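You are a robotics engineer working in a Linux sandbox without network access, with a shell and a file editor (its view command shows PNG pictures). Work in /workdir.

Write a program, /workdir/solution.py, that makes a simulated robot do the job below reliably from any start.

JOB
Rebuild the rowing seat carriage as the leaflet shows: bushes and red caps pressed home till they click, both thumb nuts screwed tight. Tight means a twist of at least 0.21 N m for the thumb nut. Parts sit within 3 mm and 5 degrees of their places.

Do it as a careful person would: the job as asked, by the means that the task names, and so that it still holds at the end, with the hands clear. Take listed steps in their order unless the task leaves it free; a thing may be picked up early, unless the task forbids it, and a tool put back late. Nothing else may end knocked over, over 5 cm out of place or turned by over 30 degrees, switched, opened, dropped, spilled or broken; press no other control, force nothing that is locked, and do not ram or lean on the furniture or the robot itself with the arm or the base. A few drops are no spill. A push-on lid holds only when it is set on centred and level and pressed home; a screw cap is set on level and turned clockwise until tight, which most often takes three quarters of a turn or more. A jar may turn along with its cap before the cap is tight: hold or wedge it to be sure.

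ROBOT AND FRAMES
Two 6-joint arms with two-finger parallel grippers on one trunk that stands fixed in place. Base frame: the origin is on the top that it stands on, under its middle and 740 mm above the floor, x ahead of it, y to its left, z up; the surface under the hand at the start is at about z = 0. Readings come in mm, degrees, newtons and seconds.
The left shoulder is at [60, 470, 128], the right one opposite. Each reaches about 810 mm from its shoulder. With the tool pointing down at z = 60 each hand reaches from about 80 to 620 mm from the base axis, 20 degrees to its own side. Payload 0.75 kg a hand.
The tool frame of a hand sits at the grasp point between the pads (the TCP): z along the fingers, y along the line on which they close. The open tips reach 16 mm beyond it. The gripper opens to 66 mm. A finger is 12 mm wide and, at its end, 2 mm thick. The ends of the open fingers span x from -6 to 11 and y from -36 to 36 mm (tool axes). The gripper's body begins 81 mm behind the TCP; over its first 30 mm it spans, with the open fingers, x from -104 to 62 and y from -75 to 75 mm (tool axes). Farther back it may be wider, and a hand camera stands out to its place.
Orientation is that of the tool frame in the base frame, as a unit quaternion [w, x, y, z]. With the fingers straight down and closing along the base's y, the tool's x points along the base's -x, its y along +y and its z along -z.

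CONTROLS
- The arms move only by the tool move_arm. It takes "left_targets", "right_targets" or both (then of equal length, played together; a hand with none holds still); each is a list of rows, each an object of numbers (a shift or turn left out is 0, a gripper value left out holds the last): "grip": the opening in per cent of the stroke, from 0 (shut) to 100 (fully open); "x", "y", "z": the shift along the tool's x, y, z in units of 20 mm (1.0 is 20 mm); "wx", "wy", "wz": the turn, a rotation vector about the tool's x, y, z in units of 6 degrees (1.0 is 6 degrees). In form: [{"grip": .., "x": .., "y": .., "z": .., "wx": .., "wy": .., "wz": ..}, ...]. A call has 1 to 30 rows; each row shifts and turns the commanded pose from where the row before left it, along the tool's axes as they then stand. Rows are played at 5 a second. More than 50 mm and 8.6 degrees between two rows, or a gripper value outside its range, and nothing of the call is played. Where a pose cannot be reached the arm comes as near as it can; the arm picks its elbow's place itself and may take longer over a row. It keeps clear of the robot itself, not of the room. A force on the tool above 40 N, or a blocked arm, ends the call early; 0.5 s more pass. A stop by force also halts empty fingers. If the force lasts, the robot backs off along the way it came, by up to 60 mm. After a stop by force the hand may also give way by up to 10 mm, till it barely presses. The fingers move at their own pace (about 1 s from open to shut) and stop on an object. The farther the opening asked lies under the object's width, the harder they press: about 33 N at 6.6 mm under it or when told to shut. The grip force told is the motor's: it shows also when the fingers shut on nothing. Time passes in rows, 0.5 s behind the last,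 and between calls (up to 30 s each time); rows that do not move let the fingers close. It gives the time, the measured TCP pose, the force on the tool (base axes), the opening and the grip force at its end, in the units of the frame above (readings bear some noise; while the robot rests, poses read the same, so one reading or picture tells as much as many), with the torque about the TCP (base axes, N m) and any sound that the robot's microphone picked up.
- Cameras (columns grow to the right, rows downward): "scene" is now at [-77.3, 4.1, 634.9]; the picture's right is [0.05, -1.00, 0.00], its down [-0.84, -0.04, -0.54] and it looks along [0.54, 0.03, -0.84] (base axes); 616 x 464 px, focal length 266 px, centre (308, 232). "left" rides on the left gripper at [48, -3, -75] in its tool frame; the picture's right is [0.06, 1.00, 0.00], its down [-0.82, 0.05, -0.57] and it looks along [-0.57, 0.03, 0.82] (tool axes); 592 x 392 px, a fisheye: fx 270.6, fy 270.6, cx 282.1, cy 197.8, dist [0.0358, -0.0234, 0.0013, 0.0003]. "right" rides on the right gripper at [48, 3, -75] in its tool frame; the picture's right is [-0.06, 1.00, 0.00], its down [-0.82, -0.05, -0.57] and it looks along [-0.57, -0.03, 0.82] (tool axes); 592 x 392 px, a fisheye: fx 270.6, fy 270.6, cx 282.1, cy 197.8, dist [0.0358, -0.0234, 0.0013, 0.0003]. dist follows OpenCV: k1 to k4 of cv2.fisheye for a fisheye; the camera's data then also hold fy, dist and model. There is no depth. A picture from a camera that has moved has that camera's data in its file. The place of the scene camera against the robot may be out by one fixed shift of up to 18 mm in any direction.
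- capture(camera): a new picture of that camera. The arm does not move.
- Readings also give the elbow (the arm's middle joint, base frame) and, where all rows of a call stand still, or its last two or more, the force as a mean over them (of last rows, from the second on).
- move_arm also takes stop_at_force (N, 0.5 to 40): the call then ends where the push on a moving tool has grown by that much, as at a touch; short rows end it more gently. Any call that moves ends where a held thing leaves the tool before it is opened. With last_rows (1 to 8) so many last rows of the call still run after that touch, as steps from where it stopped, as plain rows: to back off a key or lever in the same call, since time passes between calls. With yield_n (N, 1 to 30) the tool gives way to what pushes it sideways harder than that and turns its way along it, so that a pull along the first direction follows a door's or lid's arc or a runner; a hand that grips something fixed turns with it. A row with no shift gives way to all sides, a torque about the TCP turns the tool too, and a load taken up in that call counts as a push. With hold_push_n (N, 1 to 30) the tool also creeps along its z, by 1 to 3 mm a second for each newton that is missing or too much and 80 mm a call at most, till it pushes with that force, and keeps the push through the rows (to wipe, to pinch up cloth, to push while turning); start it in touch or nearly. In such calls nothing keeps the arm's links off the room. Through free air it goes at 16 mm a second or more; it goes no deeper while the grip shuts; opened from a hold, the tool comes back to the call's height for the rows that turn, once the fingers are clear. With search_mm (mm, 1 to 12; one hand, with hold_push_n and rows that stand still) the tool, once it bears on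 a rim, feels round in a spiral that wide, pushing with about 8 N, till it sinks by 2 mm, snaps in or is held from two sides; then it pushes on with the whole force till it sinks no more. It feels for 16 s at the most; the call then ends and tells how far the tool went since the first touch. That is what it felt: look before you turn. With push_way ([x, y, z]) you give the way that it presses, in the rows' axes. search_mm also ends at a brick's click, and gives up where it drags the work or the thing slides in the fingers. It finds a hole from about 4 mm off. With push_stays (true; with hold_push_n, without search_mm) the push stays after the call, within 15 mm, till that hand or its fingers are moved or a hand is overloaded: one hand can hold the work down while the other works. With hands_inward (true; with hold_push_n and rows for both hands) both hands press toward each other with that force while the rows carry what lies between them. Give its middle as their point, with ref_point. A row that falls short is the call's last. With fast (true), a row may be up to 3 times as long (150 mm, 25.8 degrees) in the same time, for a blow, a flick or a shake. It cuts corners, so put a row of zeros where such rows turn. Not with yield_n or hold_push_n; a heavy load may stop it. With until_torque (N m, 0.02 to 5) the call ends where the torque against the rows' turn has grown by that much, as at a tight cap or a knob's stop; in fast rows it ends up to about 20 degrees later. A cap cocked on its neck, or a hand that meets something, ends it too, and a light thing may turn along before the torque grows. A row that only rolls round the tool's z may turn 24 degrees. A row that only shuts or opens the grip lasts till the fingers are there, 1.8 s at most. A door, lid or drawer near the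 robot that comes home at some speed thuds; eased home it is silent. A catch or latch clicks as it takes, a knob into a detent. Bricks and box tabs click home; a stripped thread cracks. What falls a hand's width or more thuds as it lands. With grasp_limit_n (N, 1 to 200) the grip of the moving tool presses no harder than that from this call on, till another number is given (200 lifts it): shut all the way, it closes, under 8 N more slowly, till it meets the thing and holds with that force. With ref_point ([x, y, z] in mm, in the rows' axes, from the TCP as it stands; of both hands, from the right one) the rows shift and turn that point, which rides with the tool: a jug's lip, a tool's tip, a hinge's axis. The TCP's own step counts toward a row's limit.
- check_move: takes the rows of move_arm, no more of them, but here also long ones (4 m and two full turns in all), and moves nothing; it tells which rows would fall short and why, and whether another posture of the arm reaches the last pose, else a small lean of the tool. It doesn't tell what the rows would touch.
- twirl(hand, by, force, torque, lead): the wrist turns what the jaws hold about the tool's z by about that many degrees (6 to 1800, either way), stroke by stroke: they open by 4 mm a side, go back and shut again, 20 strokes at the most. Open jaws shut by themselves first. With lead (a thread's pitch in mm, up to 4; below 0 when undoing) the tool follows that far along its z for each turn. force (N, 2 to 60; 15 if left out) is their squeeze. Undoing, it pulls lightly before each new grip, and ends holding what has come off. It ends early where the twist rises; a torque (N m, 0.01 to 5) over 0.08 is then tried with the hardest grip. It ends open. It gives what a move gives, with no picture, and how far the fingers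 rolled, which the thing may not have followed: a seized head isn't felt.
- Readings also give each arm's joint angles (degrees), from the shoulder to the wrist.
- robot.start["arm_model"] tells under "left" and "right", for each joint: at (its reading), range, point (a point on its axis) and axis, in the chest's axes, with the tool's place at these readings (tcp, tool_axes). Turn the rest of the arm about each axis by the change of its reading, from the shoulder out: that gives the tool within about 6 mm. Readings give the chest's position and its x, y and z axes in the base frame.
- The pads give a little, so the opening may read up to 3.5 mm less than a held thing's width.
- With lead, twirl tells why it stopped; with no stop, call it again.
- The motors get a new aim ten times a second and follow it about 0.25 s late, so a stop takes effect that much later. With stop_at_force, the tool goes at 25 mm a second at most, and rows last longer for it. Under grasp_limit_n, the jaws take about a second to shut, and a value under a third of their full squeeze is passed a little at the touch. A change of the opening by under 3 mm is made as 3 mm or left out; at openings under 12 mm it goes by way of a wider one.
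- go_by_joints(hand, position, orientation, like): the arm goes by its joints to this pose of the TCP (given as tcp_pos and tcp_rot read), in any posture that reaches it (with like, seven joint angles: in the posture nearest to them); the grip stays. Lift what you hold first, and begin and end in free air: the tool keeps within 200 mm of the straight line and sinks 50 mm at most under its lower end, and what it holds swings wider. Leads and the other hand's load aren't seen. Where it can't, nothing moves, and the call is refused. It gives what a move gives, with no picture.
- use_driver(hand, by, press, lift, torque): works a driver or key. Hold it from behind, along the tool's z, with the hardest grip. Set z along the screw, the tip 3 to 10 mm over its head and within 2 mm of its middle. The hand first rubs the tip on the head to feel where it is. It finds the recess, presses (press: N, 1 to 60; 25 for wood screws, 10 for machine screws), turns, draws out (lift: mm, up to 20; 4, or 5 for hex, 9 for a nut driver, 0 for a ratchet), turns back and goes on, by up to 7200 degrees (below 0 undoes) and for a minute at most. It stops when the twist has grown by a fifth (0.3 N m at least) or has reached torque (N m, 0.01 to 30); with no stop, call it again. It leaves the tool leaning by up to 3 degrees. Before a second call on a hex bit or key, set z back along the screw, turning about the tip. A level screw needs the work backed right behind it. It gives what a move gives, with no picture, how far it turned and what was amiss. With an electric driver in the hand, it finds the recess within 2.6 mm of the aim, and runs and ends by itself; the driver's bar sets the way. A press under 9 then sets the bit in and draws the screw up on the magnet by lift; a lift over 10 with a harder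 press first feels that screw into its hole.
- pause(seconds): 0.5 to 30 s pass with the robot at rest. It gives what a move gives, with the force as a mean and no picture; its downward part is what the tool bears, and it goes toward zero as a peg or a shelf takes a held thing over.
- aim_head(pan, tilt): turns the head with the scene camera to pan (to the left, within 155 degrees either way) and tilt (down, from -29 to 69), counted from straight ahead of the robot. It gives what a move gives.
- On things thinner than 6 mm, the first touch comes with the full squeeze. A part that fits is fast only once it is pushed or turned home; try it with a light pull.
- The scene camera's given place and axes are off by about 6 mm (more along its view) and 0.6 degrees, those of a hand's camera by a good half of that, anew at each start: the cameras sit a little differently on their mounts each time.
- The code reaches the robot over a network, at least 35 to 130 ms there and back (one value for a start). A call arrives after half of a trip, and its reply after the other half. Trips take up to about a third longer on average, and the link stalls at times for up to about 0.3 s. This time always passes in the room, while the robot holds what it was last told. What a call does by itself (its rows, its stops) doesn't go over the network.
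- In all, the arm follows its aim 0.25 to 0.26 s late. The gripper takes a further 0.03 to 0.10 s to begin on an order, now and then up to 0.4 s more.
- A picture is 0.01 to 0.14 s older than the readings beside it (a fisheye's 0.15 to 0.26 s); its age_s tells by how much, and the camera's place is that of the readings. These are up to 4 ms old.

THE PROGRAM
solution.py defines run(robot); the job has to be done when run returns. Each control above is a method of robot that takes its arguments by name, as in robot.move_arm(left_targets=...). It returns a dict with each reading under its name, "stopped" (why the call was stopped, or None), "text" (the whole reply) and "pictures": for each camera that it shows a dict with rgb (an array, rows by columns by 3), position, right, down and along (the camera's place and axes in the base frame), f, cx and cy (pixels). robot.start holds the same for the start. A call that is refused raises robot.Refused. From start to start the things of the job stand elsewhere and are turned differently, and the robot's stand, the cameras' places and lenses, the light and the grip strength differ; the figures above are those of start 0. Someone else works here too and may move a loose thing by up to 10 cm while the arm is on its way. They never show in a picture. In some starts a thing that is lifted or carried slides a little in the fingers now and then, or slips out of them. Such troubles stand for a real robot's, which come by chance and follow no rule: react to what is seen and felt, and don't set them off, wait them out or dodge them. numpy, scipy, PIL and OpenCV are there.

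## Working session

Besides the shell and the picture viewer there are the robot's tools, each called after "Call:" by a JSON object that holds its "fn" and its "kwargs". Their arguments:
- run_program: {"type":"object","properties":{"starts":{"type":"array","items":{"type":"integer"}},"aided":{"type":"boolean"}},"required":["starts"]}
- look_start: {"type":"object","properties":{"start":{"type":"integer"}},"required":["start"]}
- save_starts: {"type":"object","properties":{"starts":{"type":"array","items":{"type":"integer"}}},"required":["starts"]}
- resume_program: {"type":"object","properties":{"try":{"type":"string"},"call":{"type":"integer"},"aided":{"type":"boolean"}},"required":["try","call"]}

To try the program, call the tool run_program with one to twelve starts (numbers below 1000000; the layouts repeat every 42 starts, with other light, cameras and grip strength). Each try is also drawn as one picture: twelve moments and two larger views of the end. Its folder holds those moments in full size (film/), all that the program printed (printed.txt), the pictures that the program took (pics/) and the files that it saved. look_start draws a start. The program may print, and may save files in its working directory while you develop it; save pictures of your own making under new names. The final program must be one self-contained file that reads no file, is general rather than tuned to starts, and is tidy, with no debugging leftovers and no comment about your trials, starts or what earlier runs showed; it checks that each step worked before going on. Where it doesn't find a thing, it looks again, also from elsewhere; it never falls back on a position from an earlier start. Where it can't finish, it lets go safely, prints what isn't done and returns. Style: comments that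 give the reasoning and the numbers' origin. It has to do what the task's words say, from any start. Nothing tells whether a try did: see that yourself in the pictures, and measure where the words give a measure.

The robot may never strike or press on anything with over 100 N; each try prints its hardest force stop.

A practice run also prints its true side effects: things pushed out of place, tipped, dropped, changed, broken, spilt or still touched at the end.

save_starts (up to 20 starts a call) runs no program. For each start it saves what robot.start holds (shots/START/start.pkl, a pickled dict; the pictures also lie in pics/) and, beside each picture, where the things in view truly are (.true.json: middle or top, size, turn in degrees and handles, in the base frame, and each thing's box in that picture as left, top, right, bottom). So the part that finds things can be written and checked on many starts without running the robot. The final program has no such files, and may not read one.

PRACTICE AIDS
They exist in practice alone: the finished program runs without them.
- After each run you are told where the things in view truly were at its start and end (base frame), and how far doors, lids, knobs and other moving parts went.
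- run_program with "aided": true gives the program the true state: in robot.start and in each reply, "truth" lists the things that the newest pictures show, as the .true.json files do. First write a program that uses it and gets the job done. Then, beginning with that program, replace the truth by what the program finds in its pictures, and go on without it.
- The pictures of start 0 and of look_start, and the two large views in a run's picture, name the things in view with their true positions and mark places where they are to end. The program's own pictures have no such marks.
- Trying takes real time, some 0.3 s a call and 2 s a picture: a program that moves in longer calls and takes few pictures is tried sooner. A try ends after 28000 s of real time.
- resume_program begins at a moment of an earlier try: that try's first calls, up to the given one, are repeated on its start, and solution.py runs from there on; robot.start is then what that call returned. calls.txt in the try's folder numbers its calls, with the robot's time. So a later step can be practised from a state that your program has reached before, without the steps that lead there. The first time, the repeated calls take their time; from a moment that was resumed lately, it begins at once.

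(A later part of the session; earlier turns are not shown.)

```bash
cd /workdir; for s in 56 62 61 51 46 32 54 44; do echo == $s; grep -E "SET|PUSH|BEAR|Error|Trouble" runs/028_start$s/notes.txt | sed -E 's/^\[[^]]*\] +//; s/  +/ /g; s/\.0\b//g' | cut -c1-170; done; for s in 48 6 90; do echo == $s; grep -E "PLATE|TROUBLE|load|grip|near" runs/028_start$s/notes.txt | sed -E 's/^\[[^]]*\] +//; s/  +/ /g; s/\.0\b//g' | cut -c1-190; done
```

```text
== 56
SET False [([280, -43, 105], 0)]
PUSH 8 False [-2.1, -0.1, 13.6] 5.90 [ -0.7 -0.2 114. ] [([280, -44, 104], 1)]
PUSH 14 False [-0.3, 1.4, 22.2] 5.90 [ -0.6 -0.1 113.9] [([280, -44, 104], 1)]
PUSH 18 False [-0.2, 1.1, 25.2] 5.90 [ -0.3 0.1 113.8] [([280, -44, 104], 1)]
PUSH 22 True [0.2, 2.2, 26] 5.90 [ -0.7 0.1 112.7] [([280, -44, 103], 1)]
BEAR 30 True [1.2, 3.1, -0.2] 6.30 [([280, -44, 103], 0)]
SET False [([280, -44, 103], 0), ([280, -117, 107], 1)]
PUSH 8 False [0.9, -1, 12.6] 5.90 [ -0.3 -0.6 113.5] [([280, -44, 103], 0), ([279, -116, 104], 4)]
PUSH 14 True [-0.7, 1.7, 18.3] 5.90 [ 0.6 -0.3 112.7] [([280, -44, 103], 0), ([280, -116, 103], 0)]
BEAR 30 True [0.2, 2.2, -0.1] 5.90 [([280, -44, 103], 0), ([280, -116, 103], 0)]
== 62
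SET False [([280, -44, 105], 1)]
PUSH 8 False [1.2, 4, 14.1] 5.80 [ -0.2 0.2 112.8] [([280, -44, 104], 3)]
PUSH 14 True [1.8, 1.4, 16.7] 5.80 [ -0.2 0.1 112.1] [([280, -44, 103], 3)]
BEAR 30 True [0.7, 2.5, -0.1] 6.00 [([280, -44, 103], 0)]
SET False [([279, -117, 105], 1), ([279, -45, 103], 0)]
PUSH 8 False [0.5, -0.1, 11.9] 6.50 [ -0.8 -0.8 113.7] [([279, -117, 104], 1), ([279, -45, 103], 0)]
PUSH 14 False [0.3, 0.3, 20.7] 6.50 [ -0.6 -0.7 113.6] [([279, -117, 104], 1), ([280, -44, 103], 0)]
PUSH 18 False [-0.4, 0.2, 21.1] 6.50 [ -0.8 -0.8 113.6] [([279, -117, 104], 1), ([279, -45, 103], 0)]
PUSH 22 True [0.7, 0.3, 24] 6.50 [ -0.6 -0.6 112.6] [([280, -117, 103], 0), ([279, -45, 103], 0)]
BEAR 30 True [-0.1, -0.3, -1.2] 6.50 [([280, -116, 103], 0), ([280, -44, 103], 0)]
== 61
SET False [([280, -44, 106], 1)]
PUSH 8 False [0, 1, 12.8] 6.20 [ -0.3 0.4 113.6] [([280, -44, 104], 2)]
PUSH 14 False [1.6, 3.7, 17.8] 6.20 [ -0.3 0.3 113.5] [([280, -44, 104], 2)]
PUSH 18 False [0.6, 1.1, 20.7] 6.20 [ -0.4 0.2 113.4] [([280, -44, 104], 2)]
PUSH 22 True [1, 2.5, 27.4] 6.20 [ -0.3 0.1 112.7] [([280, -44, 103], 2)]
BEAR 30 True [0.2, -1.3, -1.1] 6.60 [([280, -44, 103], 0)]
 raise Trouble(f"no {kind.name} is found within reach")
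<run_path>.Trouble: no push cap is found within reach
== 51
SET False [([280, -44, 104], 0)]
PUSH 8 False [-0.2, 0, 12.5] 6.00 [ 0.2 0.7 115. ] [([280, -44, 104], 1)]
PUSH 14 False [0.1, 0.3, 16.5] 5.80 [ -0.6 0.4 114.7] [([280, -44, 104], 3)]
PUSH 18 False [-0.8, 1.2, 20.5] 5.80 [ -0.2 0.2 114.6] [([280, -44, 104], 3)]
PUSH 22 True [-0.6, 1, 24.1] 5.80 [ -0.5 0.5 113.9] [([280, -44, 103], 3)]
BEAR 30 True [0.4, 1.4, 2.2] 6.10 [([280, -44, 103], 0)]
SET False [([280, -44, 103], 0), ([280, -116, 105], 0)]
PUSH 8 False [0.1, -0.6, 13.7] 6.10 [ 0.3 0.5 114.2] [([280, -44, 103], 0), ([280, -116, 104], 1)]
PUSH 14 False [-0.8, -0.5, 18.9] 6.30 [ 0.2 0.3 114.1] [([280, -44, 103], 0), ([280, -116, 104], 1)]
PUSH 18 False [-0.2, 1, 25.6] 6.30 [ 0.6 1. 113.9] [([280, -44, 103], 0), ([280, -116, 104], 2)]
PUSH 22 True [0.9, 0, 25.9] 6.30 [ 0.4 0.7 112.9] [([280, -44, 103], 0), ([280, -116, 103], 1)]
BEAR 30 True [1.1, 1.5, -0.7] 6.30 [([280, -44, 103], 0), ([280, -116, 103], 0)]
== 46
SET False [([280, -44, 105], 0)]
PUSH 8 False [-0.4, -0.3, 13] 6.10 [ -0.3 -0.4 112.9] [([280, -44, 104], 0)]
PUSH 14 False [-0.1, 0.3, 18.9] 6.10 [ -0.3 -0.2 112.8] [([280, -44, 104], 0)]
PUSH 18 False [-0.4, 0.4, 21.8] 6.10 [ -0.2 -0.5 112.8] [([280, -44, 104], 0)]
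PUSH 22 False [-1.3, -0.8, 24.1] 6.10 [ -0.1 -0.4 112.7] [([280, -44, 104], 0)]
PUSH 26 True [-1.2, -1.7, 27.7] 6.10 [ -0.1 -0.5 112. ] [([280, -44, 103], 0)]
BEAR 30 True [-0.2, -0.7, -1.5] 5.90 [([280, -44, 103], 0)]
SET False [([280, -117, 109], 1), ([280, -44, 103], 0)]
PUSH 8 False [-0.1, -0.3, 11.6] 5.80 [ 0.2 -0.3 113.2] [([279, -116, 104], 1), ([280, -44, 103], 0)]
PUSH 14 False [0.2, -1.5, 16.8] 5.80 [ -0.7 0.1 112.9] [([279, -116, 104], 4), ([280, -44, 103], 0)]
PUSH 18 True [-0.6, -0.6, 18.4] 5.80 [ 0.1 -0.1 112.1] [([279, -116, 103], 3), ([280, -44, 103], 0)]
BEAR 30 True [-2, -1.4, -0.8] 5.80 [([280, -116, 103], 0), ([280, -44, 103], 0)]
== 32
SET False [([280, -44, 105], 1)]
PUSH 8 True [0.5, -0.2, 13.3] 6.20 [ -0.9 -0.2 112.9] [([280, -44, 103], 0)]
BEAR 30 True [-1.3, -1.2, -1.2] 6.20 [([280, -44, 103], 0)]
SET False [([280, -44, 103], 0), ([279, -116, 105], 1)]
PUSH 8 False [-0.3, 0.8, 12.1] 6.20 [ -0.4 -0.4 113.5] [([280, -44, 103], 0), ([279, -116, 104], 0)]
PUSH 14 False [-0.1, 1.3, 18] 6.20 [ -0.3 -0.4 113.4] [([280, -44, 103], 0), ([279, -116, 104], 0)]
PUSH 18 False [0, 0.8, 19.5] 6.20 [ -0.3 -0.5 113.4] [([280, -44, 103], 0), ([279, -116, 104], 0)]
PUSH 22 False [1, -0.3, 25] 6.20 [ -0. -0.2 113.3] [([280, -44, 103], 0), ([280, -116, 104], 0)]
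PUSH 26 True [0.2, 2.3, 31.2] 6.20 [ 0.2 -0.2 112.4] [([280, -44, 103], 0), ([280, -116, 103], 0)]
BEAR 30 True [1.3, 1.6, -0.2] 6.20 [([280, -44, 103], 0), ([280, -116, 103], 0)]
== 54
SET False [([280, -45, 105], 1)]
PUSH 8 False [1.6, 2.1, 13.4] 6.50 [ 0. 0.6 113.2] [([280, -45, 104], 5)]
PUSH 14 False [0.9, 0.7, 17.5] 6.50 [ 0.8 -0.1 111.9] [([279, -45, 103], 6)]
PUSH 18 False [0.5, 1, 21.2] 6.50 [ -0.1 0.5 111.9] [([279, -45, 103], 6)]
PUSH 22 False [1.9, 2.4, 25.6] 6.50 [ 0.8 -0. 111.9] [([279, -45, 103], 6)]
PUSH 26 False [0.7, 1.3, 28.8] 6.50 [ -0.1 0.4 111.9] [([279, -45, 103], 6)]
PUSH 30 False [1.1, 1.9, 33.3] 6.50 [ -0.1 0.5 111.9] [([279, -45, 103], 6)]
PUSH 34 False [2.1, 3.6, 36] 6.50 [ 0.8 -0.1 111.8] [([279, -45, 103], 6)]
PUSH 38 False [0.8, 0.8, 2.6] ght hand): the force on the tool passed its limit at 42 N (t 6.50 [ 0.1 0.4 111.6] [([279, -45, 103], 5)]
BEAR 30 True [1.1, 3, -0.6] 6.50 [([280, -44, 103], 0)]
SET False [([280, -116, 107], 2), ([280, -44, 103], 0)]
PUSH 8 False [1.6, 1.2, 13.7] 6.50 [ 0.3 0.5 113.4] [([280, -116, 104], 1), ([280, -44, 103], 0)]
PUSH 14 False [1.4, 2, 19] 6.50 [ 0.1 0.7 113.3] [([280, -116, 104], 2), ([280, -44, 103], 0)]
PUSH 18 False [0.4, 1.4, 21.3] 6.50 [ -0. 0.5 113.1] [([280, -116, 104], 2), ([280, -44, 103], 0)]
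PUSH 22 True [1, 2.1, 25.3] 6.50 [ 0.3 0.6 112.3] [([280, -116, 103], 2), ([280, -44, 103], 0)]
BEAR 30 True [-1, -0.9, -0.9] 6.50 [([280, -116, 103], 0), ([280, -44, 103], 0)]
== 44
SET False [([230, -44, 105], 1)]
PUSH 8 False [-1.2, 0.3, 15.2] 6.20 [ -0.6 0.3 112.7] [([230, -44, 104], 0)]
PUSH 14 False [0.6, 1, 18.1] 6.20 [ -0.7 -0.2 112.6] [([230, -44, 104], 1)]
PUSH 18 False [0.2, 3.5, 22.7] 6.20 [ -0.8 -0.4 112.6] [([230, -44, 104], 1)]
PUSH 22 True [1, 0.9, 27.6] 6.20 [ -0.8 0.1 111.5] [([230, -44, 103], 1)]
BEAR 30 True [-0.1, 0.7, -1.6] 6.20 [([230, -44, 103], 0)]
SET False [([230, -44, 103], 0), ([230, -116, 106], 1)]
PUSH 8 False [-0.1, 1, 10.1] 6.20 [ -0.2 0.2 112.6] [([230, -44, 103], 0), ([230, -117, 104], 1)]
PUSH 14 False [0.6, 0, 16] 6.20 [ -0.5 0.4 112.5] [([230, -44, 103], 0), ([230, -117, 104], 1)]
PUSH 18 False [0, 0.7, 20.1] 6.20 [ -0.2 0.2 112.4] [([230, -44, 103], 0), ([230, -117, 104], 1)]
PUSH 22 True [0.4, 1.3, 22.9] 6.20 [ -0.2 0.5 111.4] [([230, -44, 103], 0), ([230, -116, 103], 1)]
BEAR 30 True [0.8, 2.4, -0.7] 6.20 [([230, -44, 103], 0), ([230, -116, 103], 0)]
== 48
near 0.88 [ 0.4 -1. 1.3 0.8 0.5 0.1]
grip 3.60 30.30 [-0.9, -0.2, 3.8]
PLATE 0 0 5.00 [-1.8, 0.9, -7.7] [([240, -410, 52], 8)] 5.60 [1.6, 1.7, -5.5] [([245, -408, 79], 19)]
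load side plate 0.22 [ 2.5 -57.2 22.3] [ 0.6 -0.2 -57.3] 5.60
near 0.76 [-0.2 -1.3 2.2 1.1 1. 0.1]
grip 3.60 29.90 [0.2, 1.3, 3.4]
PLATE 2 0 5.00 [-1.3, -0.7, -7.2] [([246, -407, 54], 9)] 4.30 [2.1, 1.2, -4.8] [([246, -405, 87], 9)]
load side plate 0.37 [ 2.8 -57.2 24.3] [ 0.1 0.9 -57.3] 4.30
near 0.02 [ 0.5 1. -0.5 0.6 0.9 0.3]
TROUBLE the side plate is no longer where it was
near 0.82 [ 0.2 -1.2 1. 0.3 0.3 -0.1]
grip 3.60 29.60 [-0.1, -1.3, 5.2]
PLATE 0 3 3.60 [-0.2, -0.5, -3.8] [([207, -338, 63], 0)] 3.60 [0.4, -0.3, -5.4] [([207, -339, 92], 1)]
load side plate 0.81 [ 0.4 -56.8 22.2] [ -1.4 -1.2 -57.3] 3.60
near 0.82 [ 0.8 -0.9 1.1 0.3 0.1 -0.1]
grip 3.60 30.10 [-1.2, 0.3, 2.2]
PLATE 0 -3 3.60 [-1.3, 0.2, -4.8] [([208, -339, 61], 0)] 3.60 [-0.3, 0.3, -4.3] [([207, -340, 92], 2)]
load side plate 0.75 [ 6.2 -56.8 21.6] [ -1.3 -1.1 -57.3] 3.60
near 0.84 [ 0.7 -0.9 0.7 0.2 -0.1 -0.1]
grip 3.60 30.30 [0.3, -1.5, 3.1]
PLATE 0 0 3.60 [0, 0, -5.2] [([209, -339, 62], 0)] 3.60 [-0.6, 0.1, -4.4] [([208, -339, 92], 1)]
load side plate 0.73 [ 3. -56.8 22.9] [ -0.7 -1. -57.3] 3.60
== 6
near 0.75 [-2.1 0.3 1.2 -1.1 -0.1 0.7]
grip 3.80 31.20 [0.1, -0.2, 4.3]
PLATE 0 0 4.90 [-0.9, -1.1, -8.1] [([244, -410, 54], 9)] 5.20 [1.6, 1.4, -5.5] [([246, -407, 81], 18)]
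load side plate 0.55 [ 4.3 -53.7 38.9] [ 14.6 -10.5 -54.4] 5.20
near 0.74 [-0.3 0.2 1.6 -0.1 0.8 -0.1]
grip 3.50 31.00 [1.5, 0, 5.9]
PLATE 2 0 3.50 [-0.1, -0.6, -5.4] [([250, -404, 63], 3)] 3.50 [-0.3, 0.5, -5.4] [([250, -404, 94], 4)]
load side plate 0.78 [ 3.3 -56.9 24. ] [ 1.2 -0.5 -57.3] 3.50
near 0.80 [-0.9 0.2 1.6 -1.3 0.7 -0.2]
grip 3.50 31.90 [0.7, 0.2, 4.8]
PLATE 4 0 3.50 [0, 0.3, -5.5] [([250, -404, 63], 1)] 3.50 [0, -1.3, -5] [([250, -404, 94], 2)]
load side plate 0.70 [ 1.3 -57. 25.9] [ 0.4 -0.1 -57.3] 3.50
near 0.00 [-0. 0. 0. 0. 0. 0.]
TROUBLE the side plate is no longer where it was
near 0.72 [ 1.5 -2.4 0.8 0.5 0.4 0.4]
grip 3.50 31.00 [1, 0.3, 0.7]
PLATE 0 -3 3.50 [1.5, -0.8, -5.4] [([330, -449, 64], 1), ([405, 472, 59], 90)] 3.50 [1.2, -0.3, -5] [([330, -448, 96], 3)]
load side plate 0.72 [ 14.9 -57.1 16.8] [-44. -0.2 -36.7] 3.50
near 0.89 [1.7 1. 1.3 0.7 0.4 0.5]
grip 3.50 31.10 [-0.5, 0.8, 7.2]
PLATE 0 0 3.50 [-0.9, 0.2, -4.6] [([333, -447, 60], 1)] 3.50 [0.4, 0.3, -4] [([332, -447, 90], 3)]
load side plate 0.85 [-5.6 57. 20.5] [ 37.9 0.1 -43. ] 3.50
== 90
near 0.75 [0.2 0. 0.6 0.9 0.5 0.1]
grip 3.50 32.60 [-0.6, -0.2, 1.5]
PLATE 0 0 4.80 [-0.8, 0.2, -7.6] [([243, -410, 53], 9)] 5.00 [1.9, 1.4, -5.7] [([245, -408, 83], 16)]
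load side plate 0.84 [ -1.3 -54.4 31.6] [ 10.4 -9.8 -55.5] 5.00
near 0.73 [ 0.4 0.2 0.9 0.9 0.6 -0. ]
grip 3.50 32.70 [0.2, 0.7, 2.6]
PLATE 2 0 4.80 [-0.1, -0.5, -7] [([249, -406, 54], 8)] 3.50 [0.6, 1.1, -5.8] [([250, -405, 91], 6)]
load side plate 0.83 [ 2.2 -56.5 25.4] [ 3.8 -1.3 -57.2] 3.50
near 0.82 [ 0.5 0.3 1. 1. 0.2 -0. ]
grip 3.50 32.90 [0.8, 0.6, 5]
PLATE 4 0 3.50 [0.1, 1.2, -4.8] [([256, -410, 63], 3)] 3.50 [0.5, 0.4, -4.2] [([256, -411, 93], 5)]
load side plate 0.77 [ 3.1 -56.5 27.2] [ 1.9 -1.2 -57.3] 3.50
near 0.74 [ 0.4 0.7 1.4 1.2 0.5 -0.1]
grip 3.50 33.30 [2, 0.6, 5.4]
PLATE 0 3 3.50 [0.4, 0, -4.6] [([255, -409, 61], 3)] 3.50 [0, 0.7, -4.2] [([255, -409, 94], 5)]
load side plate 0.77 [ 0.8 -56.7 22.6] [ 2.5 -1.1 -57.2] 3.50
near 0.84 [-0.3 0.4 -0.4 0.6 0.4 -0.3]
grip 3.50 32.70 [0.1, 1.4, 5.7]
PLATE 0 -3 3.50 [0.2, 0.4, -4.9] [([256, -405, 62], 1)] 3.50 [0.5, -1, -4.5] [([255, -405, 94], 2)]
load side plate 0.74 [ 4.7 -56.7 22.2] [ -0. -0.6 -57.3] 3.50
near 0.75 [0.5 0.3 0.4 0.4 0.5 0.2]
grip 3.50 32.80 [1.5, -0.6, 5]
PLATE 0 0 3.50 [0.2, -0.2, -4] [([256, -408, 62], 1)] 3.50 [0.2, -1.1, -5.4] [([256, -407, 92], 2)]
load side plate 0.81 [ 3.2 -56.7 22.4] [ -0.6 -0.6 -57.3] 3.50
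```

```bash
cd /workdir; ls; ls src dev | head -150; wc -l src/*
```

```text
__pycache__
build.py
dev
pics
runs
shots
solution.py
src
src_ctx3
src_run020
src_run023
src_run024
src_run025
src_run027
start0
tmp
dev:
S.py
S_old.py
__pycache__
devhead.py
e.py
e1.py
e2.py
e3.py
e4.py
e5.py
e6.py
ed.py
fits.py
head0.py
kin.py
log.py
mktruth.py
mont.py
pics.py
replay.py
restore.py
shape.py
stops.py
sumr.py
t1.py
t10.py
t11.py
t12.py
t13.py
t14.py
t15.py
t16.py
t17.py
t18.py
t19.py
t2.py
t20.py
t21.py
t22.py
t23.py
t24.py
t25.py
t26.py
t27.py
t28.py
t29.py
t3.py
t30.py
t31.py
t32.py
t33.py
t34.py
t35.py
t36.py
t37.py
t38.py
t39.py
t4.py
t40.py
t41.py
t42.py
t43.py
t44.py
t45.py
t46.py
t47.py
t48.py
t49.py
t5.py
t50.py
t51.py
t52.py
t53.py
t54.py
t55.py
t56.py
t57.py
t58.py
t59.py
t6.py
t60.py
t61.py
t62.py
t63.py
t64.py
t7.py
t70.py
t71.py
t72.py
t73.py
t74.py
t75.py
t76.py
t77.py
t78.py
t79.py
t8.py
t80.py
t81.py
t82.py
t83.py
t84.py
t85.py
t86.py
t87.py
t88.py
t9.py
t90.py
t91.py
t92.py
t93.py
t94.py
t95.py
t96.py
t97.py
tr.py
truth.py
vis0.py
x1.py
x2.py
x3.py
x4.py
x5.py
x6.py
x7.py
x8.py
x9.py

src:
10_base.py
20_view.py
30_arm.py
40_things.py
45_parts.py
47_plate.py
50_room.py
60_hand.py
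70_job.py
    91 src/10_base.py
   212 src/20_view.py
   428 src/30_arm.py
    91 src/40_things.py
   226 src/45_parts.py
    68 src/47_plate.py
   233 src/50_room.py
   393 src/60_hand.py
   618 src/70_job.py
  2360 total
```

```bash
cd /workdir; cat src/70_job.py
```

```text
# ------------------------------------------------------------------ fetching parts

class Bench:
    """Both hands and what they know of the table: finds a part and gets it into the right hand."""

    def __init__(self, robot):
        self.robot, self.belief = robot, Belief()
        self.room = Room(self.belief)
        self.left, self.right = self.hands = [Hand(robot, hand, self.room) for hand in ("left", "right")]
        self.failed = []        # the tool poses from which going for the wanted part has come to nothing
        self.searches = 0       # how often the whole table has been searched for it
        # The last two come from a picture in which a fit degenerates; another look is the cure for them, too.
        self.mishaps = Trouble, robot.Refused, ValueError, cv2.error

    def scene_pose(self, stated, state):
        return nudge(stated, state[self.belief.at["scene"]])

    def scene(self):
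        return View(self.robot.capture(camera="scene")["pictures"]["scene"])

    def survey(self):
        """Find the frame and the parts, and learn the errors of both arms."""
        belief = self.belief
        for hand in self.hands:
            hand.find_fingers(self.robot.start["pictures"][hand.hand])
            hand.jump(hand.home)
        for pan, tilt in ((0, 60), (-15, 52), (15, 66)):
            self.robot.aim_head(pan=pan, tilt=tilt)
            view = self.scene()
            rough = spot_frame(view)
            if rough is not None:
                break
        else:
            raise Trouble("the frame is not in sight")
        belief.mean[belief.at["frame"]] = rough

        def place_of(state):
            return invert(self.scene_pose(view.pose, state)) @ belief.frame(state)

        start = search_edges(view, DECK_EDGES, place_of, belief.mean, belief.cov, greyness(view), (4, 3, 2))
        fit = fit_edges(view, lambda _: DECK_EDGES, place_of, belief.mean, belief.cov, (3, 2, 1.5), to_wood, start)
        say("scene frame", fit.share, fit.state[:9])  #DEV
        belief.mean, belief.cov = fit.state, fit.cov
        self.study(view)
        for hand in self.hands:
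            hand.get_bearings()
            hand.rest()
        self.study(view)

    def study(self, scene):
        """List the parts and map the table anew from a picture of the scene camera."""
        room, view = self.room, scene.without([])
        view.pose = self.scene_pose(scene.pose, self.belief.mean)
        room.clear()
        if not room.lid and not self.holder(PLATE):
            off_tray = (abs(carry(invert(self.belief.frame()), GROUND)[..., :2]) > TRAY_HALF).any(-1)
            place = spot_plate(view, off_tray & (length(GROUND - self.right.chain.shoulder) < 720))
            room.loose += [] if place is None else [Part(PLATE, place)]
        room.notice(view)
        room.carve(view)
        say("loose", *[f"{p.kind.name} {p.middle[:2].round()} {off_upright(p.axis):.0f} {p.score:.2f};" for p in room.loose if p.score > .5])  #DEV

    def overview(self):
        for hand in self.hands:
            hand.rest()
        self.study(self.scene())

    def holder(self, kind):
        return next((hand for hand in self.hands if hand.load is not None and hand.load.kind is kind), None)

    def use(self, hand):
        """Only one arm is over the table at a time."""
        (self.left if hand is self.right else self.right).rest()
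        return hand

    def take_note(self, view):
        self.room.notice(view, 320)
        self.room.carve(view, 450)
        say("   sees", *[f"{p.kind.name} {p.middle} {off_upright(p.axis):.0f} {p.score:.2f};" for p in self.room.loose if p.close or p.kind in self.room.upset])  #DEV

    def look_round(self, point, aside=0.0):
        """Look down on a place with the nearer hand, or with the right one wherever that reaches."""
        hand = self.right if length(point[:2] - self.right.chain.shoulder[:2]) < 600 else self.left
        view = self.use(hand).look_down(point * [1, 1, 0], 175, aside)
        # What seemed to be clutter from afar may turn out to be open table with the part on it.
        self.room.carve(view, 450)
        self.take_note(view)

    def search(self, kind):
        """Ever wider looks for a part that is missing; yields after each."""
        self.overview()
        yield True
        self.room.upset.add(kind)
        self.overview()
        yield True
        middle = self.belief.frame()[:3, 3]
        spots = [spot for spot in GROUND[15::35, 20::35].reshape(-1, 3) if self.room.on_table(spot)]
        spots.sort(key=lambda spot: length(spot - middle))
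        for point, aside in [(middle, 70), (middle, -70), *zip(spots, repeat(0))]:
            self.look_round(point, aside)
            yield True
        self.failed, self.searches = [], self.searches + 1

    def failures(self, part):
        return [tool for tool in self.failed if length(part.middle - tool[:3, 3]) < 12 + part.kind.radius]

    def candidate(self, kind):
        """The part of this kind that is easiest to take, the hand for it, and the grasp's yaw and tilt; or None."""
        best = 90, None
        for hand, part in product((self.right, self.left), (part for part in self.room.loose if part.kind is kind)):
            cell, failed = cells_of(part.middle), self.failures(part)
            if (part.sure or self.room.top[cell]) and not (part.close and self.room.clutter[cell]):
                # The left hand has to pass the part on, a poor match may be no part at all,
                # and one that has fallen on the frame is in the way.
                doubt = 18 * len(failed) if part.sure else 40 * len(failed) + 90 * ramp(part.score, 0.7, 0.25)
                in_the_way = part.middle[2] > DECK and part.sure
                extra = 3 * (hand is self.left) + doubt - 8 * part.close - 25 * in_the_way
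                cost, *grasp = hand.best_grasp(part, best[0] - extra, failed)
                if grasp[0] is not None:
                    best = cost + extra, (part, hand, *grasp)
        if best[1]: say("candidate", kind.name, best[0], best[1][1].hand, best[1][0].middle, best[1][0].axis, best[1][0].score, *best[1][2:])  #DEV
        return best[1]

    def measure(self, view, part):
        """Refine the pose of a part that lies loose. Gives the share of its edges that fit."""
        kind, upset = part.kind, part.kind in self.room.upset
        view = view.without(self.room.silhouettes(view, self.room.on_frame()))

        def fitted(place):
            start = Part(kind, place)
            spread = [4, 4, 2, 6, 6, 12] if start.lies else [4, 4, 2, 0.3, 0.3, 10 if kind.flutes else 0]
            place, share = fit_part(view, view.pose, start, spread)
            # An outline may fit in a wrong attitude, but the colours do not. Highlights miscolour up to a tenth.
            if upset and kind.hub:
                share -= 2 * max(miscoloured(view, view.pose, kind, place) - 0.1, 0)
            return share * (0.5 if upset and wrong_end(view, view.pose, kind, place) else 1), place

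        # A part that may have fallen is tried the other way round, and then in every attitude.
        others = [[part.end_for_end()] * (not (kind.reversible or part.ends_known)),
                  [part.resting(axes, view.pose[:3, 3]) for axes in kind.attitudes(30)]]
        share, place = fitted(part.place)
        for starts, enough, better in zip(others * upset, (1, 0.72), (0.04, 0.12)):
            if starts and share < enough:
                other = max(map(fitted, starts), key=lambda fit: fit[0])
                say("   other", share, other[0], other[1][:3, 2])  #DEV
                share, place = other if other[0] > share + better else (share, place)
        say("   near", share, step_to(place, part.place))  #DEV
        if share > 0.45:
            part.place, part.ends_known = place, share > 0.62
        return share

    def go_for(self, part, hand, yaw, tilt):
        """One step toward a round part: a look from near, or a look from nearer still and the grasp.

        False if the step has shown nothing that is worth going on with.
        """
        kind = part.kind
        self.use(hand)
        if not part.close:
            self.take_note(hand.look_from(hand.above(part, hand.grasp(part, yaw, min(tilt, 24)), 85 - kind.height)))
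            return any(other.close and other.kind is kind and length(other.middle - part.middle) < 30 + 30 * part.lies
                       for other in self.room.loose)
        share = self.measure(hand.look_from(hand.above(part, hand.grasp(part, yaw, tilt), 22), kind.opening), part)
        # A part that may lie any way is matched more easily by chance. In poor light the edges may
        # never be clear; the part's colour has then placed it well enough.
        if share < (0.6 if part.lies else 0.45) and not (len(self.failures(part)) > 1 and part.score > 0.75):
            part.close = False
            return False
        _, *grasp = hand.best_grasp(part)
        if grasp[0] is None:
            return False
        tool, axis = hand.grasp(part, *grasp), part.axis
        # The arm's errors change with its posture, so a grasp from elsewhere needs a look of its own.
        if length(step_to(tool, hand.tool())[3:]) > 50:
            self.measure(hand.look_from(hand.above(part, tool, 22), kind.opening), part)
            if part.axis @ axis < 0.9:
                return False
            tool = hand.grasp(part, grasp[0] + part.lies * wrap(heading(part.axis) - heading(axis)), grasp[1])
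        hand.take(part, tool)
        self.room.loose.remove(part)
        hand.withdraw(25)
        return True

    def pick(self, kind):
        """Take a round part of this kind with either hand."""
        search = self.search(kind)
        for _ in range(80):
            choice, worthwhile = self.candidate(kind), False
            if choice is None:
                if next(search, False):
                    continue
                break
            part, _, *grasp = choice
            try:
                worthwhile = self.go_for(*choice)
            finally:
                if not worthwhile:
                    self.failed.append(pose(part.middle, leaning(*grasp)))
                    if len(self.failures(part)) > 1:
                        self.room.upset.add(kind)
            if self.holder(kind):
                return
        raise Trouble(f"no {kind.name} is found within reach")

    def pick_plate(self):
        """Find out which side the plate's flange is on and how it leans, and take it by the flange."""
        hand = self.use(self.right)
        for aside in (0, 60, -60, 120):
            part = next((part for part in self.room.loose if part.kind is PLATE), None)
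            if part is not None:
                view = hand.look_down(part.middle, 190, aside)
                part.place, share = max((fit_part(view, view.pose, Part(PLATE, part.place @ pose(axes=turn(Z * yaw))),
                                                  [8, 8, 8, 6, 6, 4], reaches=(12, 8, 5, 3, 2)) for yaw in (0, 180)),
                                        key=lambda fit: fit[1])
                say("   plate", share, part.middle, part.axis * 57.3, heading(part.place[:3, 0]))  #DEV
                if share > 0.72:
                    break
            self.overview()
        else:
            raise Trouble("the side plate is not found")
        part.close = True
        self.take_note(view)
        _, *grasp = hand.best_grasp(part)
        say("candidate plate", _, *grasp)  #DEV
        if grasp[0] is None:
            raise Trouble("the side plate is out of reach")
        view = hand.look_from(hand.above(part, hand.grasp(part, *grasp), 25), PLATE.opening)
        place, share = fit_part(view, view.pose, part, [3, 3, 3, 2, 2, 1])
        say("   near", share, step_to(place, part.place))  #DEV
        if share < 0.6:
            raise Trouble("the side plate is no longer where it was")
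        part.place = place
        hand.take(part, hand.grasp(part, *grasp))
        self.room.loose.remove(part)
        hand.withdraw(50)

    def hand_over(self, hand):
        """Put the held part down where the right hand can best take it."""
        spots = GROUND[::5, ::5].reshape(-1, 3)
        spots = spots[(length(spots - self.right.chain.shoulder) < 570) & (length(spots - hand.chain.shoulder) < 700)]
        spots = spots[self.room.on_table(spots)]
        # A gripper that is tilted far needs more room.
        askew = abs(hand.skew(hand.load.kind, hand.load.axis)) > 20
        room = self.room.clearance(spots[:, None] + (60 if askew else 15) * spokes(8) + 5 * Z).min(1)
        way = length(spots - hand.tool()[:3, 3]) + length(spots - self.belief.frame()[:3, 3])
        points, best, wanted = gripper_points(round(hand.width + 11)), (80, None), 1.2
        for index in np.argsort(way + 20 * (40 - room))[:60]:
            tools = {yaw: hand.setting_down(spots[index], yaw) for yaw in range(0, 360, 30)}
            cramped = (40 - room[index]) / 8
            for cost, yaw in sorted((hand.awkwardness(tool, points) + cramped, yaw) for yaw, tool in tools.items()):
                part = hand.as_left(tools[yaw])
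                more, *grasp = self.right.best_grasp(part, best[0] - cost)
                if grasp[0] is not None:
                    best, wanted = (cost + more, (spots[index], yaw)), 7 if part.lies else 1.2
                if not part.lies:
                    break
            if best[0] < wanted:
                break
        if best[1] is None:
            raise Trouble("no free place to put a part down")
        say("hand over", *best)  #DEV
        hand.put_down(*best[1])

    def fetch(self, kind):
        """Get a part of this kind into the right hand, held from straight above."""
        for _ in range(8):
            if not self.holder(kind):
                self.pick_plate() if kind is PLATE else self.pick(kind)
            hand = self.use(self.holder(kind))
            hand.look()
            if kind is PLATE or (hand is self.right and off_upright(-hand.load.axis) < 8):
                return
            self.hand_over(hand)
        raise Trouble(f"could not get a good hold of a {kind.name}")


# ------------------------------------------------------------------ the job

# seat is the height of a part's underside when it is home; until it is pressed or screwed it stands higher by 'proud'.
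Step = namedtuple("Step", "kind pin seat proud")
STEPS = [Step(kind, pin, seat, proud) for kind, pins, seat, proud in (
    (RING, AXLES, DECK, 0), (SEAT_ROLLER, AXLES, 36, 0), (BUSH, AXLES, 74, 10),
    (GUIDE_ROLLER, THIN_PINS, DECK, 0), (SLEEVE, THIN_PINS, 50, 0), (PLATE, [ALL_PINS], 90.5, 0),
    (NUT, AXLES, 94.5, 6.5), (CAP, THIN_PINS, 94.5, 6)) for pin in pins]


class Job(Bench):
    """The leaflet's steps, each done with the right hand, which alone reaches all four pins."""

    PRESS = 38.0        # just under the force at which the robot ends a move
    TWIST = 0.38        # 0.21 N m are asked for; the wrist's friction adds 0.06 to the reading, and its noise 0.04
< truncated lines 294-334 >
...ide = 0
        hand.travel(hand.nearest(shifted(self.holding_at(step, top + 22, yaw), aside)))
        self.tried.append(heading(-hand.tool()[:3, 0]))
        self.belief.loosen("frame", [0.5, 0.5, 0.3])
        if not hand.see_frame(hand.look()):
            raise Trouble("the frame is not seen where it was")
        if step.kind is PLATE:
            hand.settle(self.holding_at(step, top + 18, yaw), 3)
            hand.look()
        hand.settle(hand.raised(self.holding_at(step, top, yaw), 7))
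        return yaw

    def feel_for_pin(self, push):
        self.right.play([{}] * 3, hold_push_n=push, search_mm=4)
        say("   search", self.right.reading["stopped"], *[l for l in self.right.reading["text"].splitlines() if "first touch" in l or "heard" in l], invert(self.belief.frame())[:3] @ self.right.carried.place[:, 3])  #DEV
        self.right.check_load()

    def lower(self, step, yaw):
        """Lower the held part over its pin as far as it slides."""
        hand, plate = self.right, step.kind is PLATE
        bores = [[pin.x, pin.y, 0] for pin in AXLES + THIN_PINS] if plate else [[0, 0, 0]]
        low = max(step.pin.smooth, step.seat + step.proud + 3)
        for attempt in range(2 if plate else 4):
            if attempt:
                self.feel_for_pin(8)
            hand.reach(self.holding_at(step, step.seat + step.proud - 2, yaw), 4, force=10 if plate else 14)
            if plate or hand.carried.place[2, 3] > low:
                # What rests on a pin's end or shoulder twists in the pads, which only the camera can tell.
                hand.look()
            if carry(hand.carried.place, bores)[:, 2].max() < low:
                return
        raise Trouble(f"the {step.kind.name} does not go over its pin")

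    def push_on(self, step, yaw):
        """Set the held cap on its pin lightly, as a hard push on its rim would tip it in the fingers, and push it on.

        The arm gives by up to 25 mm under the full force, so the aim lies that much deeper.
        """
        hand = self.right
        hand.reach(self.holding_at(step, step.seat + step.proud - 3, yaw), 4, force=6)
        say("   cap at", carry(invert(self.belief.frame()), hand.carried.place[:3, 3]) - [step.pin.x, step.pin.y, 0])  #DEV
        if not hand.clicked and hand.carried.place[2, 3] > step.pin.top - 2:
            self.feel_for_pin(8)
        if not hand.clicked:
            hand.reach(self.holding_at(step, step.seat - 25, yaw), 27, self.PRESS)
        if not hand.clicked and hand.carried.place[2, 3] > step.seat + step.proud + 2:
            self.feel_for_pin(15)

    def start_thread(self, step, yaw):
        """Set the held nut on its axle, lean on it lightly, and turn it about its own axis to take the thread."""
        hand = self.right
        # The soft arm presses with 1.5 N for each mm that its aim lies too deep; a stop by force would undo that push.
        hand.slide(self.holding_at(step, step.pin.top - 6, yaw), pace=3)
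        touch, start, path = hand.carried.place[2, 3], hand.angles, []
        say("   set on", touch, hand.reading["right_force"], hand.reading["stopped"], carry(invert(self.belief.frame()), hand.carried.place[:3, 3]))  #DEV
        # The wrist alone turns it: a large joint that reversed would lift it off.
        for turned in np.linspace(0, min(200, 150 - start[5]), 26):
            angles = hand.spared(hand.solve(self.holding_at(step, touch, yaw - turned)), start, np.array([6, 6]))
            path.append(np.r_[start[:3], angles[3:]])
        hand.follow(path, until_torque=self.TWIST)
        hand.bias[:] = 0
        self.turned += hand.angles[5] - start[5]
        say("   thread", touch, self.turned, hand.reading["stopped"], carry(invert(self.belief.frame()), hand.carried.place[:3, 3]))  #DEV
        # A nut that has taken its thread stands on the axle's middle. Any other would fall when it is let go.
        view, lid = hand.look(), self.room.lid.place
        plate, share = fit_part(view, view.pose, Part(PLATE, self.belief.frame() @ lid), [3, 3, 3, 0.7, 0.7, 0.7])
        x, y, _ = carry(lid @ invert(plate), hand.carried.place[:3, 3])
        say("   on axle", share, np.array([x - step.pin.x, y - step.pin.y, _]))  #DEV
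        aside = np.hypot(x - step.pin.x, y - step.pin.y) > (3 if share > 0.55 else 5.5)
        if self.turned < 250 and (aside or hand.carried.place[2, 3] > touch + 2.5):
            hand.roll(-self.turned - 5, 12)
            raise Trouble("the thumb nut has not taken its thread")

    def tighten(self):
        """Turn on in small steps, as the wrist adds up to 0.3 N m a degree. True once the twist reads enough twice."""
        hand, firm = self.right, 0
        for _ in range(32):
            if firm < 2 and hand.angles[5] < 168:
                hand.roll(0 if firm else 0.8)
                firm = firm + 1 if hand.twist > self.TWIST else 0
                say("   tighten", hand.angles[5], hand.twist)  #DEV
        return firm == 2

    def screw(self, step):
        """Screw down the nut that is between the fingers, stroke by stroke. True once it is tight."""
        hand = self.right
        for _ in range(9):
            # Going back by whole flutes, the pads meet the knob as they left it.
            hand.grip(NUT.opening - 2)
            hand.roll(-45 * ((hand.angles[5] + 168) // 45))
            facing = heading(-hand.tool()[:3, 0])
            hand.settle(pose(self.on_pin(step, step.seat + 14 + TIP)[:3, 3], leaning(facing)), 1)
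            hand.grip(0)
            if not hand.holds(NUT):
                break
            # A stop takes 0.3 s, so the stroke that may reach the seat is a slow one.
            before = hand.angles[5]
            free = hand.roll(150 - before, 24 if self.turned < self.THREAD - 450 else 9, until_torque=0.2)
            tight = not free and self.tighten()
            self.turned += hand.angles[5] - before
            say("   stroke", self.turned, free, tight, hand.width, 100 * hand.reading["right_torque"][2], *[l for l in hand.reading["text"].splitlines() if "heard" in l])  #DEV
            if tight:
                # One that stops well before the end of its thread has met something other than its seat.
                return self.turned > self.THREAD - 500
        return False

    def put_on(self, step, yaw):
        """Bring the held part down on its pin, let it go, and note whether it was felt or heard to be home."""
        hand, kind = self.right, step.kind
        {NUT: self.start_thread, CAP: self.push_on}.get(kind, self.lower)(step, yaw)
        height, hand.load = hand.carried.place[2, 3], None
        self.home = hand.clicked if step.proud else height < step.seat + 5
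        self.mount(step)
        if kind is NUT:
            self.home = self.screw(step)
        hand.grip(kind.opening - 1)
        clear = max(step.pin.top, max(height, step.seat) + kind.height) + (48 if kind is PLATE else 22)
        hand.withdraw(clear - carry(hand.tool(), TIP * Z)[2])

    def mount(self, step):
        self.mounted = Part(step.kind, pose([step.pin.x, step.pin.y, step.seat]))
        self.room.fitted.append(self.mounted)

    def unmount(self):
        self.room.fitted.remove(self.mounted)
        self.mounted = None

    def press(self, step):
        """Press a bush or a cap home with the fingertips. True if it clicked."""
        hand, top = self.right, step.seat + step.kind.height
        # On a bush the tips stand on the flange, either side of the axle's end.
        opening = 17 if step.kind is BUSH else 6
        yaw = self.best_yaw(step, lambda yaw: self.tips_at(step, top, yaw), opening, ())
        hand.travel(hand.nearest(self.tips_at(step, top + step.proud + 22, yaw)), opening)
        hand.settle(hand.raised(self.tips_at(step, top + step.proud, yaw), 7))
        hand.clicked = False
        hand.reach(self.tips_at(step, top - 25, yaw), 26, self.PRESS)
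        hand.withdraw(top + step.proud + 25 - carry(hand.tool(), TIP * Z)[2])
        return hand.clicked

    def see_on_pin(self, view, step, heights, spread):
        """The best fit, as (share, Part), of a part that stands on its pin at about one of these heights."""
        fits = [(0, None)]
        for height in heights:
            place, share = fit_part(view, view.pose, Part(step.kind, self.on_pin(step, height)), spread)
            say("   check", share, step_to(place, self.on_pin(step, step.seat)))  #DEV
            if length(place[:2, 3] - self.on_pin(step, 0)[:2, 3]) < 5:
                fits.append((share, Part(step.kind, place)))
        return max(fits, key=lambda fit: fit[0])

    def inspect(self, step):
        """The part that is seen on a pin, or None. Looks from a second and third side if need be."""
        hand, kind, tried, views = self.right, step.kind, [], []
        spread = np.array([1.5, 1.5, 4, 2, 2, 1] if kind is PLATE else [1, 1, 4, 0.3, 0.3, 10 if kind.flutes else 0])
        for look in range(3):
            if look or length(hand.tool()[:2, 3] - self.on_pin(step, 0)[:2, 3]) > 70:
                yaw = self.best_yaw(step, lambda yaw: self.tips_at(step, 125, yaw), STROKE, tried)
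                height = 200 if kind is PLATE else step.pin.top + kind.height / 2 + 37
                views.append(hand.look_from(self.tips_at(step, height, yaw)))
            else:
                if hand.width < kind.opening - 3:
                    hand.grip(STROKE)
                views.append(hand.look())
            tried.append(heading(-hand.tool()[:3, 0]))
            share, part = self.see_on_pin(views[-1], step, (step.seat, step.seat + (step.proud or 10)), spread)
            if share > 0.5:
                return part
        # It may have cocked and stuck farther up. So loose a fit has to hold in two views.
        heights = np.arange(step.pin.top - 4, step.seat, -13)
        fits = sorted((self.see_on_pin(view, step, heights, spread + [1.5, 1.5, 3, 9, 9, 0]) for view in views),
                      key=lambda fit: -fit[0])
        (best, part), (second, other) = fits[:2]
        return part if best > 0.6 and second > 0.45 and length(part.middle - other.middle) < 8 else None

    def secure(self, step):
        """See that the part on a pin is down on its seat and, where it has to be, pressed or screwed fast."""
        kind = step.kind
        if kind is BUSH and not self.home:
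            self.home = self.press(step)
        for attempt in range(4):
            part = self.inspect(step)
            if part is None and self.home:
                return
            if part is None:
                self.unmount()
                self.room.upset.add(kind)
                self.lost_at = self.on_pin(step, 0)[:3, 3]
                raise Trouble(f"the {kind.name} is not on its pin")
            # The eye judges a height to about 3 mm, so it overrules the hand only where it clearly differs.
            high = carry(part.place, kind.hull)[:, 2].max() - step.seat - kind.height
            if (self.home and high < 7) or (not step.proud and high < 4):
                return
            if kind not in (BUSH, CAP):
                self.regrip(step, part)
            elif high < 3 and attempt > 1:
                # What is low and has stayed silent under two more full pushes has clicked unheard.
                return
            else:
                self.home = self.press(step)
        raise Trouble(f"the {kind.name} does not go home")

    def regrip(self, step, part):
        """Take a part again that has stuck on its pin or is not yet tight, and go on with it."""
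        hand = self.right
        yaw = (hand.best_grasp(part)[1] if step.kind is PLATE else
               self.best_yaw(step, lambda yaw: hand.grasp(part, yaw, 0), step.kind.opening))
        tool, gap = hand.grasp(part, yaw, 0), max(25, step.pin.top + 20 - part.middle[2])
        hand.travel(hand.nearest(hand.above(part, tool, gap)), step.kind.opening)
        hand.take(part, tool)
        self.unmount()
        self.put_on(step, heading((invert(self.belief.frame()) @ part.place)[:3, 0]) * (step.kind is not PLATE))

    def recover(self, step):
        """Get the hands clear after a mishap, and find out where things now are."""
        fell = None
        for hand in self.hands:
            if hand.load is not None and not hand.holds(hand.load.kind):
                fell, hand.load = hand.carried, None
                self.room.upset.add(fell.kind)
                self.lost_at = fell.middle
            hand.get_clear()
        if fell and self.mounted is None and length(fell.middle[:2] - self.on_pin(step, 0)[:2, 3]) < 80:
            self.use(self.right)
            if self.inspect(step):
                self.mount(step)
        if self.mounted is not None or self.holder(PLATE):
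            return
        if self.right.load is not None and self.tried:
            # If it fails from two sides, the fault is more likely in the hold than in the aim.
            if len(self.tried) % 2 == 0:
                self.hand_over(self.right)
            self.right.get_bearings()
            return
        self.overview()
        if self.lost_at is not None:
            point, self.lost_at = self.lost_at, None
            self.look_round(point)

    def do(self, step):
        self.mounted, self.home, self.tried, self.turned = None, False, [], 0.0
        self.failed, self.searches, self.lost_at, trouble = [], 0, None, None
        for _ in range(10):
            try:
                if trouble:
                    self.recover(step)
                if self.mounted is None:
                    self.fetch(step.kind)
                    self.turned = 0.0
                    self.put_on(step, self.aim(step))
                self.secure(step)
                return
            except self.mishaps as error:
                trouble = error
                say("TROUBLE", error, "" if isinstance(error, Trouble) else __import__("traceback").format_exc())  #DEV
            if self.searches > 1:
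                break
        raise Trouble(trouble)

    def finish(self):
        """Put back what is still held, and take both hands away."""
        for hand in self.hands:
            with suppress(*self.mishaps):
                if hand.load is not None:
                    self.use(hand).put_back()
        for hand in self.hands:
            with suppress(*self.mishaps):
                if self.room.field is not None:
                    hand.rest()


def run(robot):
    robot = logged(robot)  #DEV
    job, done = Job(robot), 0
    try:
        job.survey()
        for step in STEPS:
            say("STEP", done, step.kind.name); checkpoint(job, done)  #DEV
            job.do(step)
            done += 1
            if step.kind is PLATE:
                # What lay under the plate is now in sight.
                job.overview()
    except job.mishaps as trouble:
        print(f"Stopped: {trouble}. Not done: {', '.join(step.kind.name for step in STEPS[done:])}.")
    job.finish()
```

```bash
cd /workdir; sed -n 290,340p src/70_job.py
```

```text
    """The leaflet's steps, each done with the right hand, which alone reaches all four pins."""

    PRESS = 38.0        # just under the force at which the robot ends a move
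    TWIST = 0.38        # 0.21 N m are asked for; the wrist's friction adds 0.06 to the reading, and its noise 0.04
    THREAD = 1700.0     # the degrees from the start of a nut's thread to its seat

    def on_pin(self, step, height, yaw=0.0):
        return self.belief.frame() @ pose([step.pin.x, step.pin.y, height], turn(Z * yaw))

    def holding_at(self, step, height, yaw):
        """The tool pose in which the held part is on its pin at this height."""
        return self.on_pin(step, height, yaw) @ invert(self.right.load.place)

    def tips_at(self, step, height, yaw):
        """The tool pose in which the fingertips straddle a pin at this height."""
        return self.on_pin(step, height, yaw) @ pose([PAD_X, 0, TIP], leaning(0))

    def best_yaw(self, step, tool_at, opening, tried=()):
        """The turn about a pin at which the gripper has room and its camera sees the frame.

        tool_at(yaw) is the lowest pose; tried lists the headings from which it has not worked.
        """
        hand, points = self.right, gripper_points(round(opening))
        inward = heading(self.belief.frame()[:3, 3] - self.on_pin(step, 0)[:3, 3])

        def cost(yaw):
            tool = tool_at(yaw)
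            facing = heading(-tool[:3, 0])
            again = sum(abs(wrap(facing - other)) < 40 for other in tried)
            # A nut needs enough roll ahead of it to take its thread before it is first let go.
            wound = max(hand.chain.angles(tool)[5] + 30, 0) / 50 if step.kind is NUT and hand.load else 0
            return (hand.awkwardness(tool, points, step.pin, (0, 25, step.pin.top - step.seat + 20))
                    + abs(wrap(facing - inward)) / 150 + 2 * again + wound)

        return min(range(0, 360, 15), key=cost)

    def aim(self, step):
        """Bring the held part to just above its pin. Gives its turn about the pin."""
        hand, top = self.right, step.pin.top
        if step.kind is PLATE:
            # The plate hides what is under it, so the look is taken with it held off to one side.
            yaw, aside = 0, -80 * self.belief.frame()[:3, 0]
        else:
            yaw = self.best_yaw(step, lambda yaw: self.holding_at(step, step.seat, yaw), hand.width + 11, self.tried)
            aside = 0
        hand.travel(hand.nearest(shifted(self.holding_at(step, top + 22, yaw), aside)))
        self.tried.append(heading(-hand.tool()[:3, 0]))
        self.belief.loosen("frame", [0.5, 0.5, 0.3])
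        if not hand.see_frame(hand.look()):
            raise Trouble("the frame is not seen where it was")
        if step.kind is PLATE:
```

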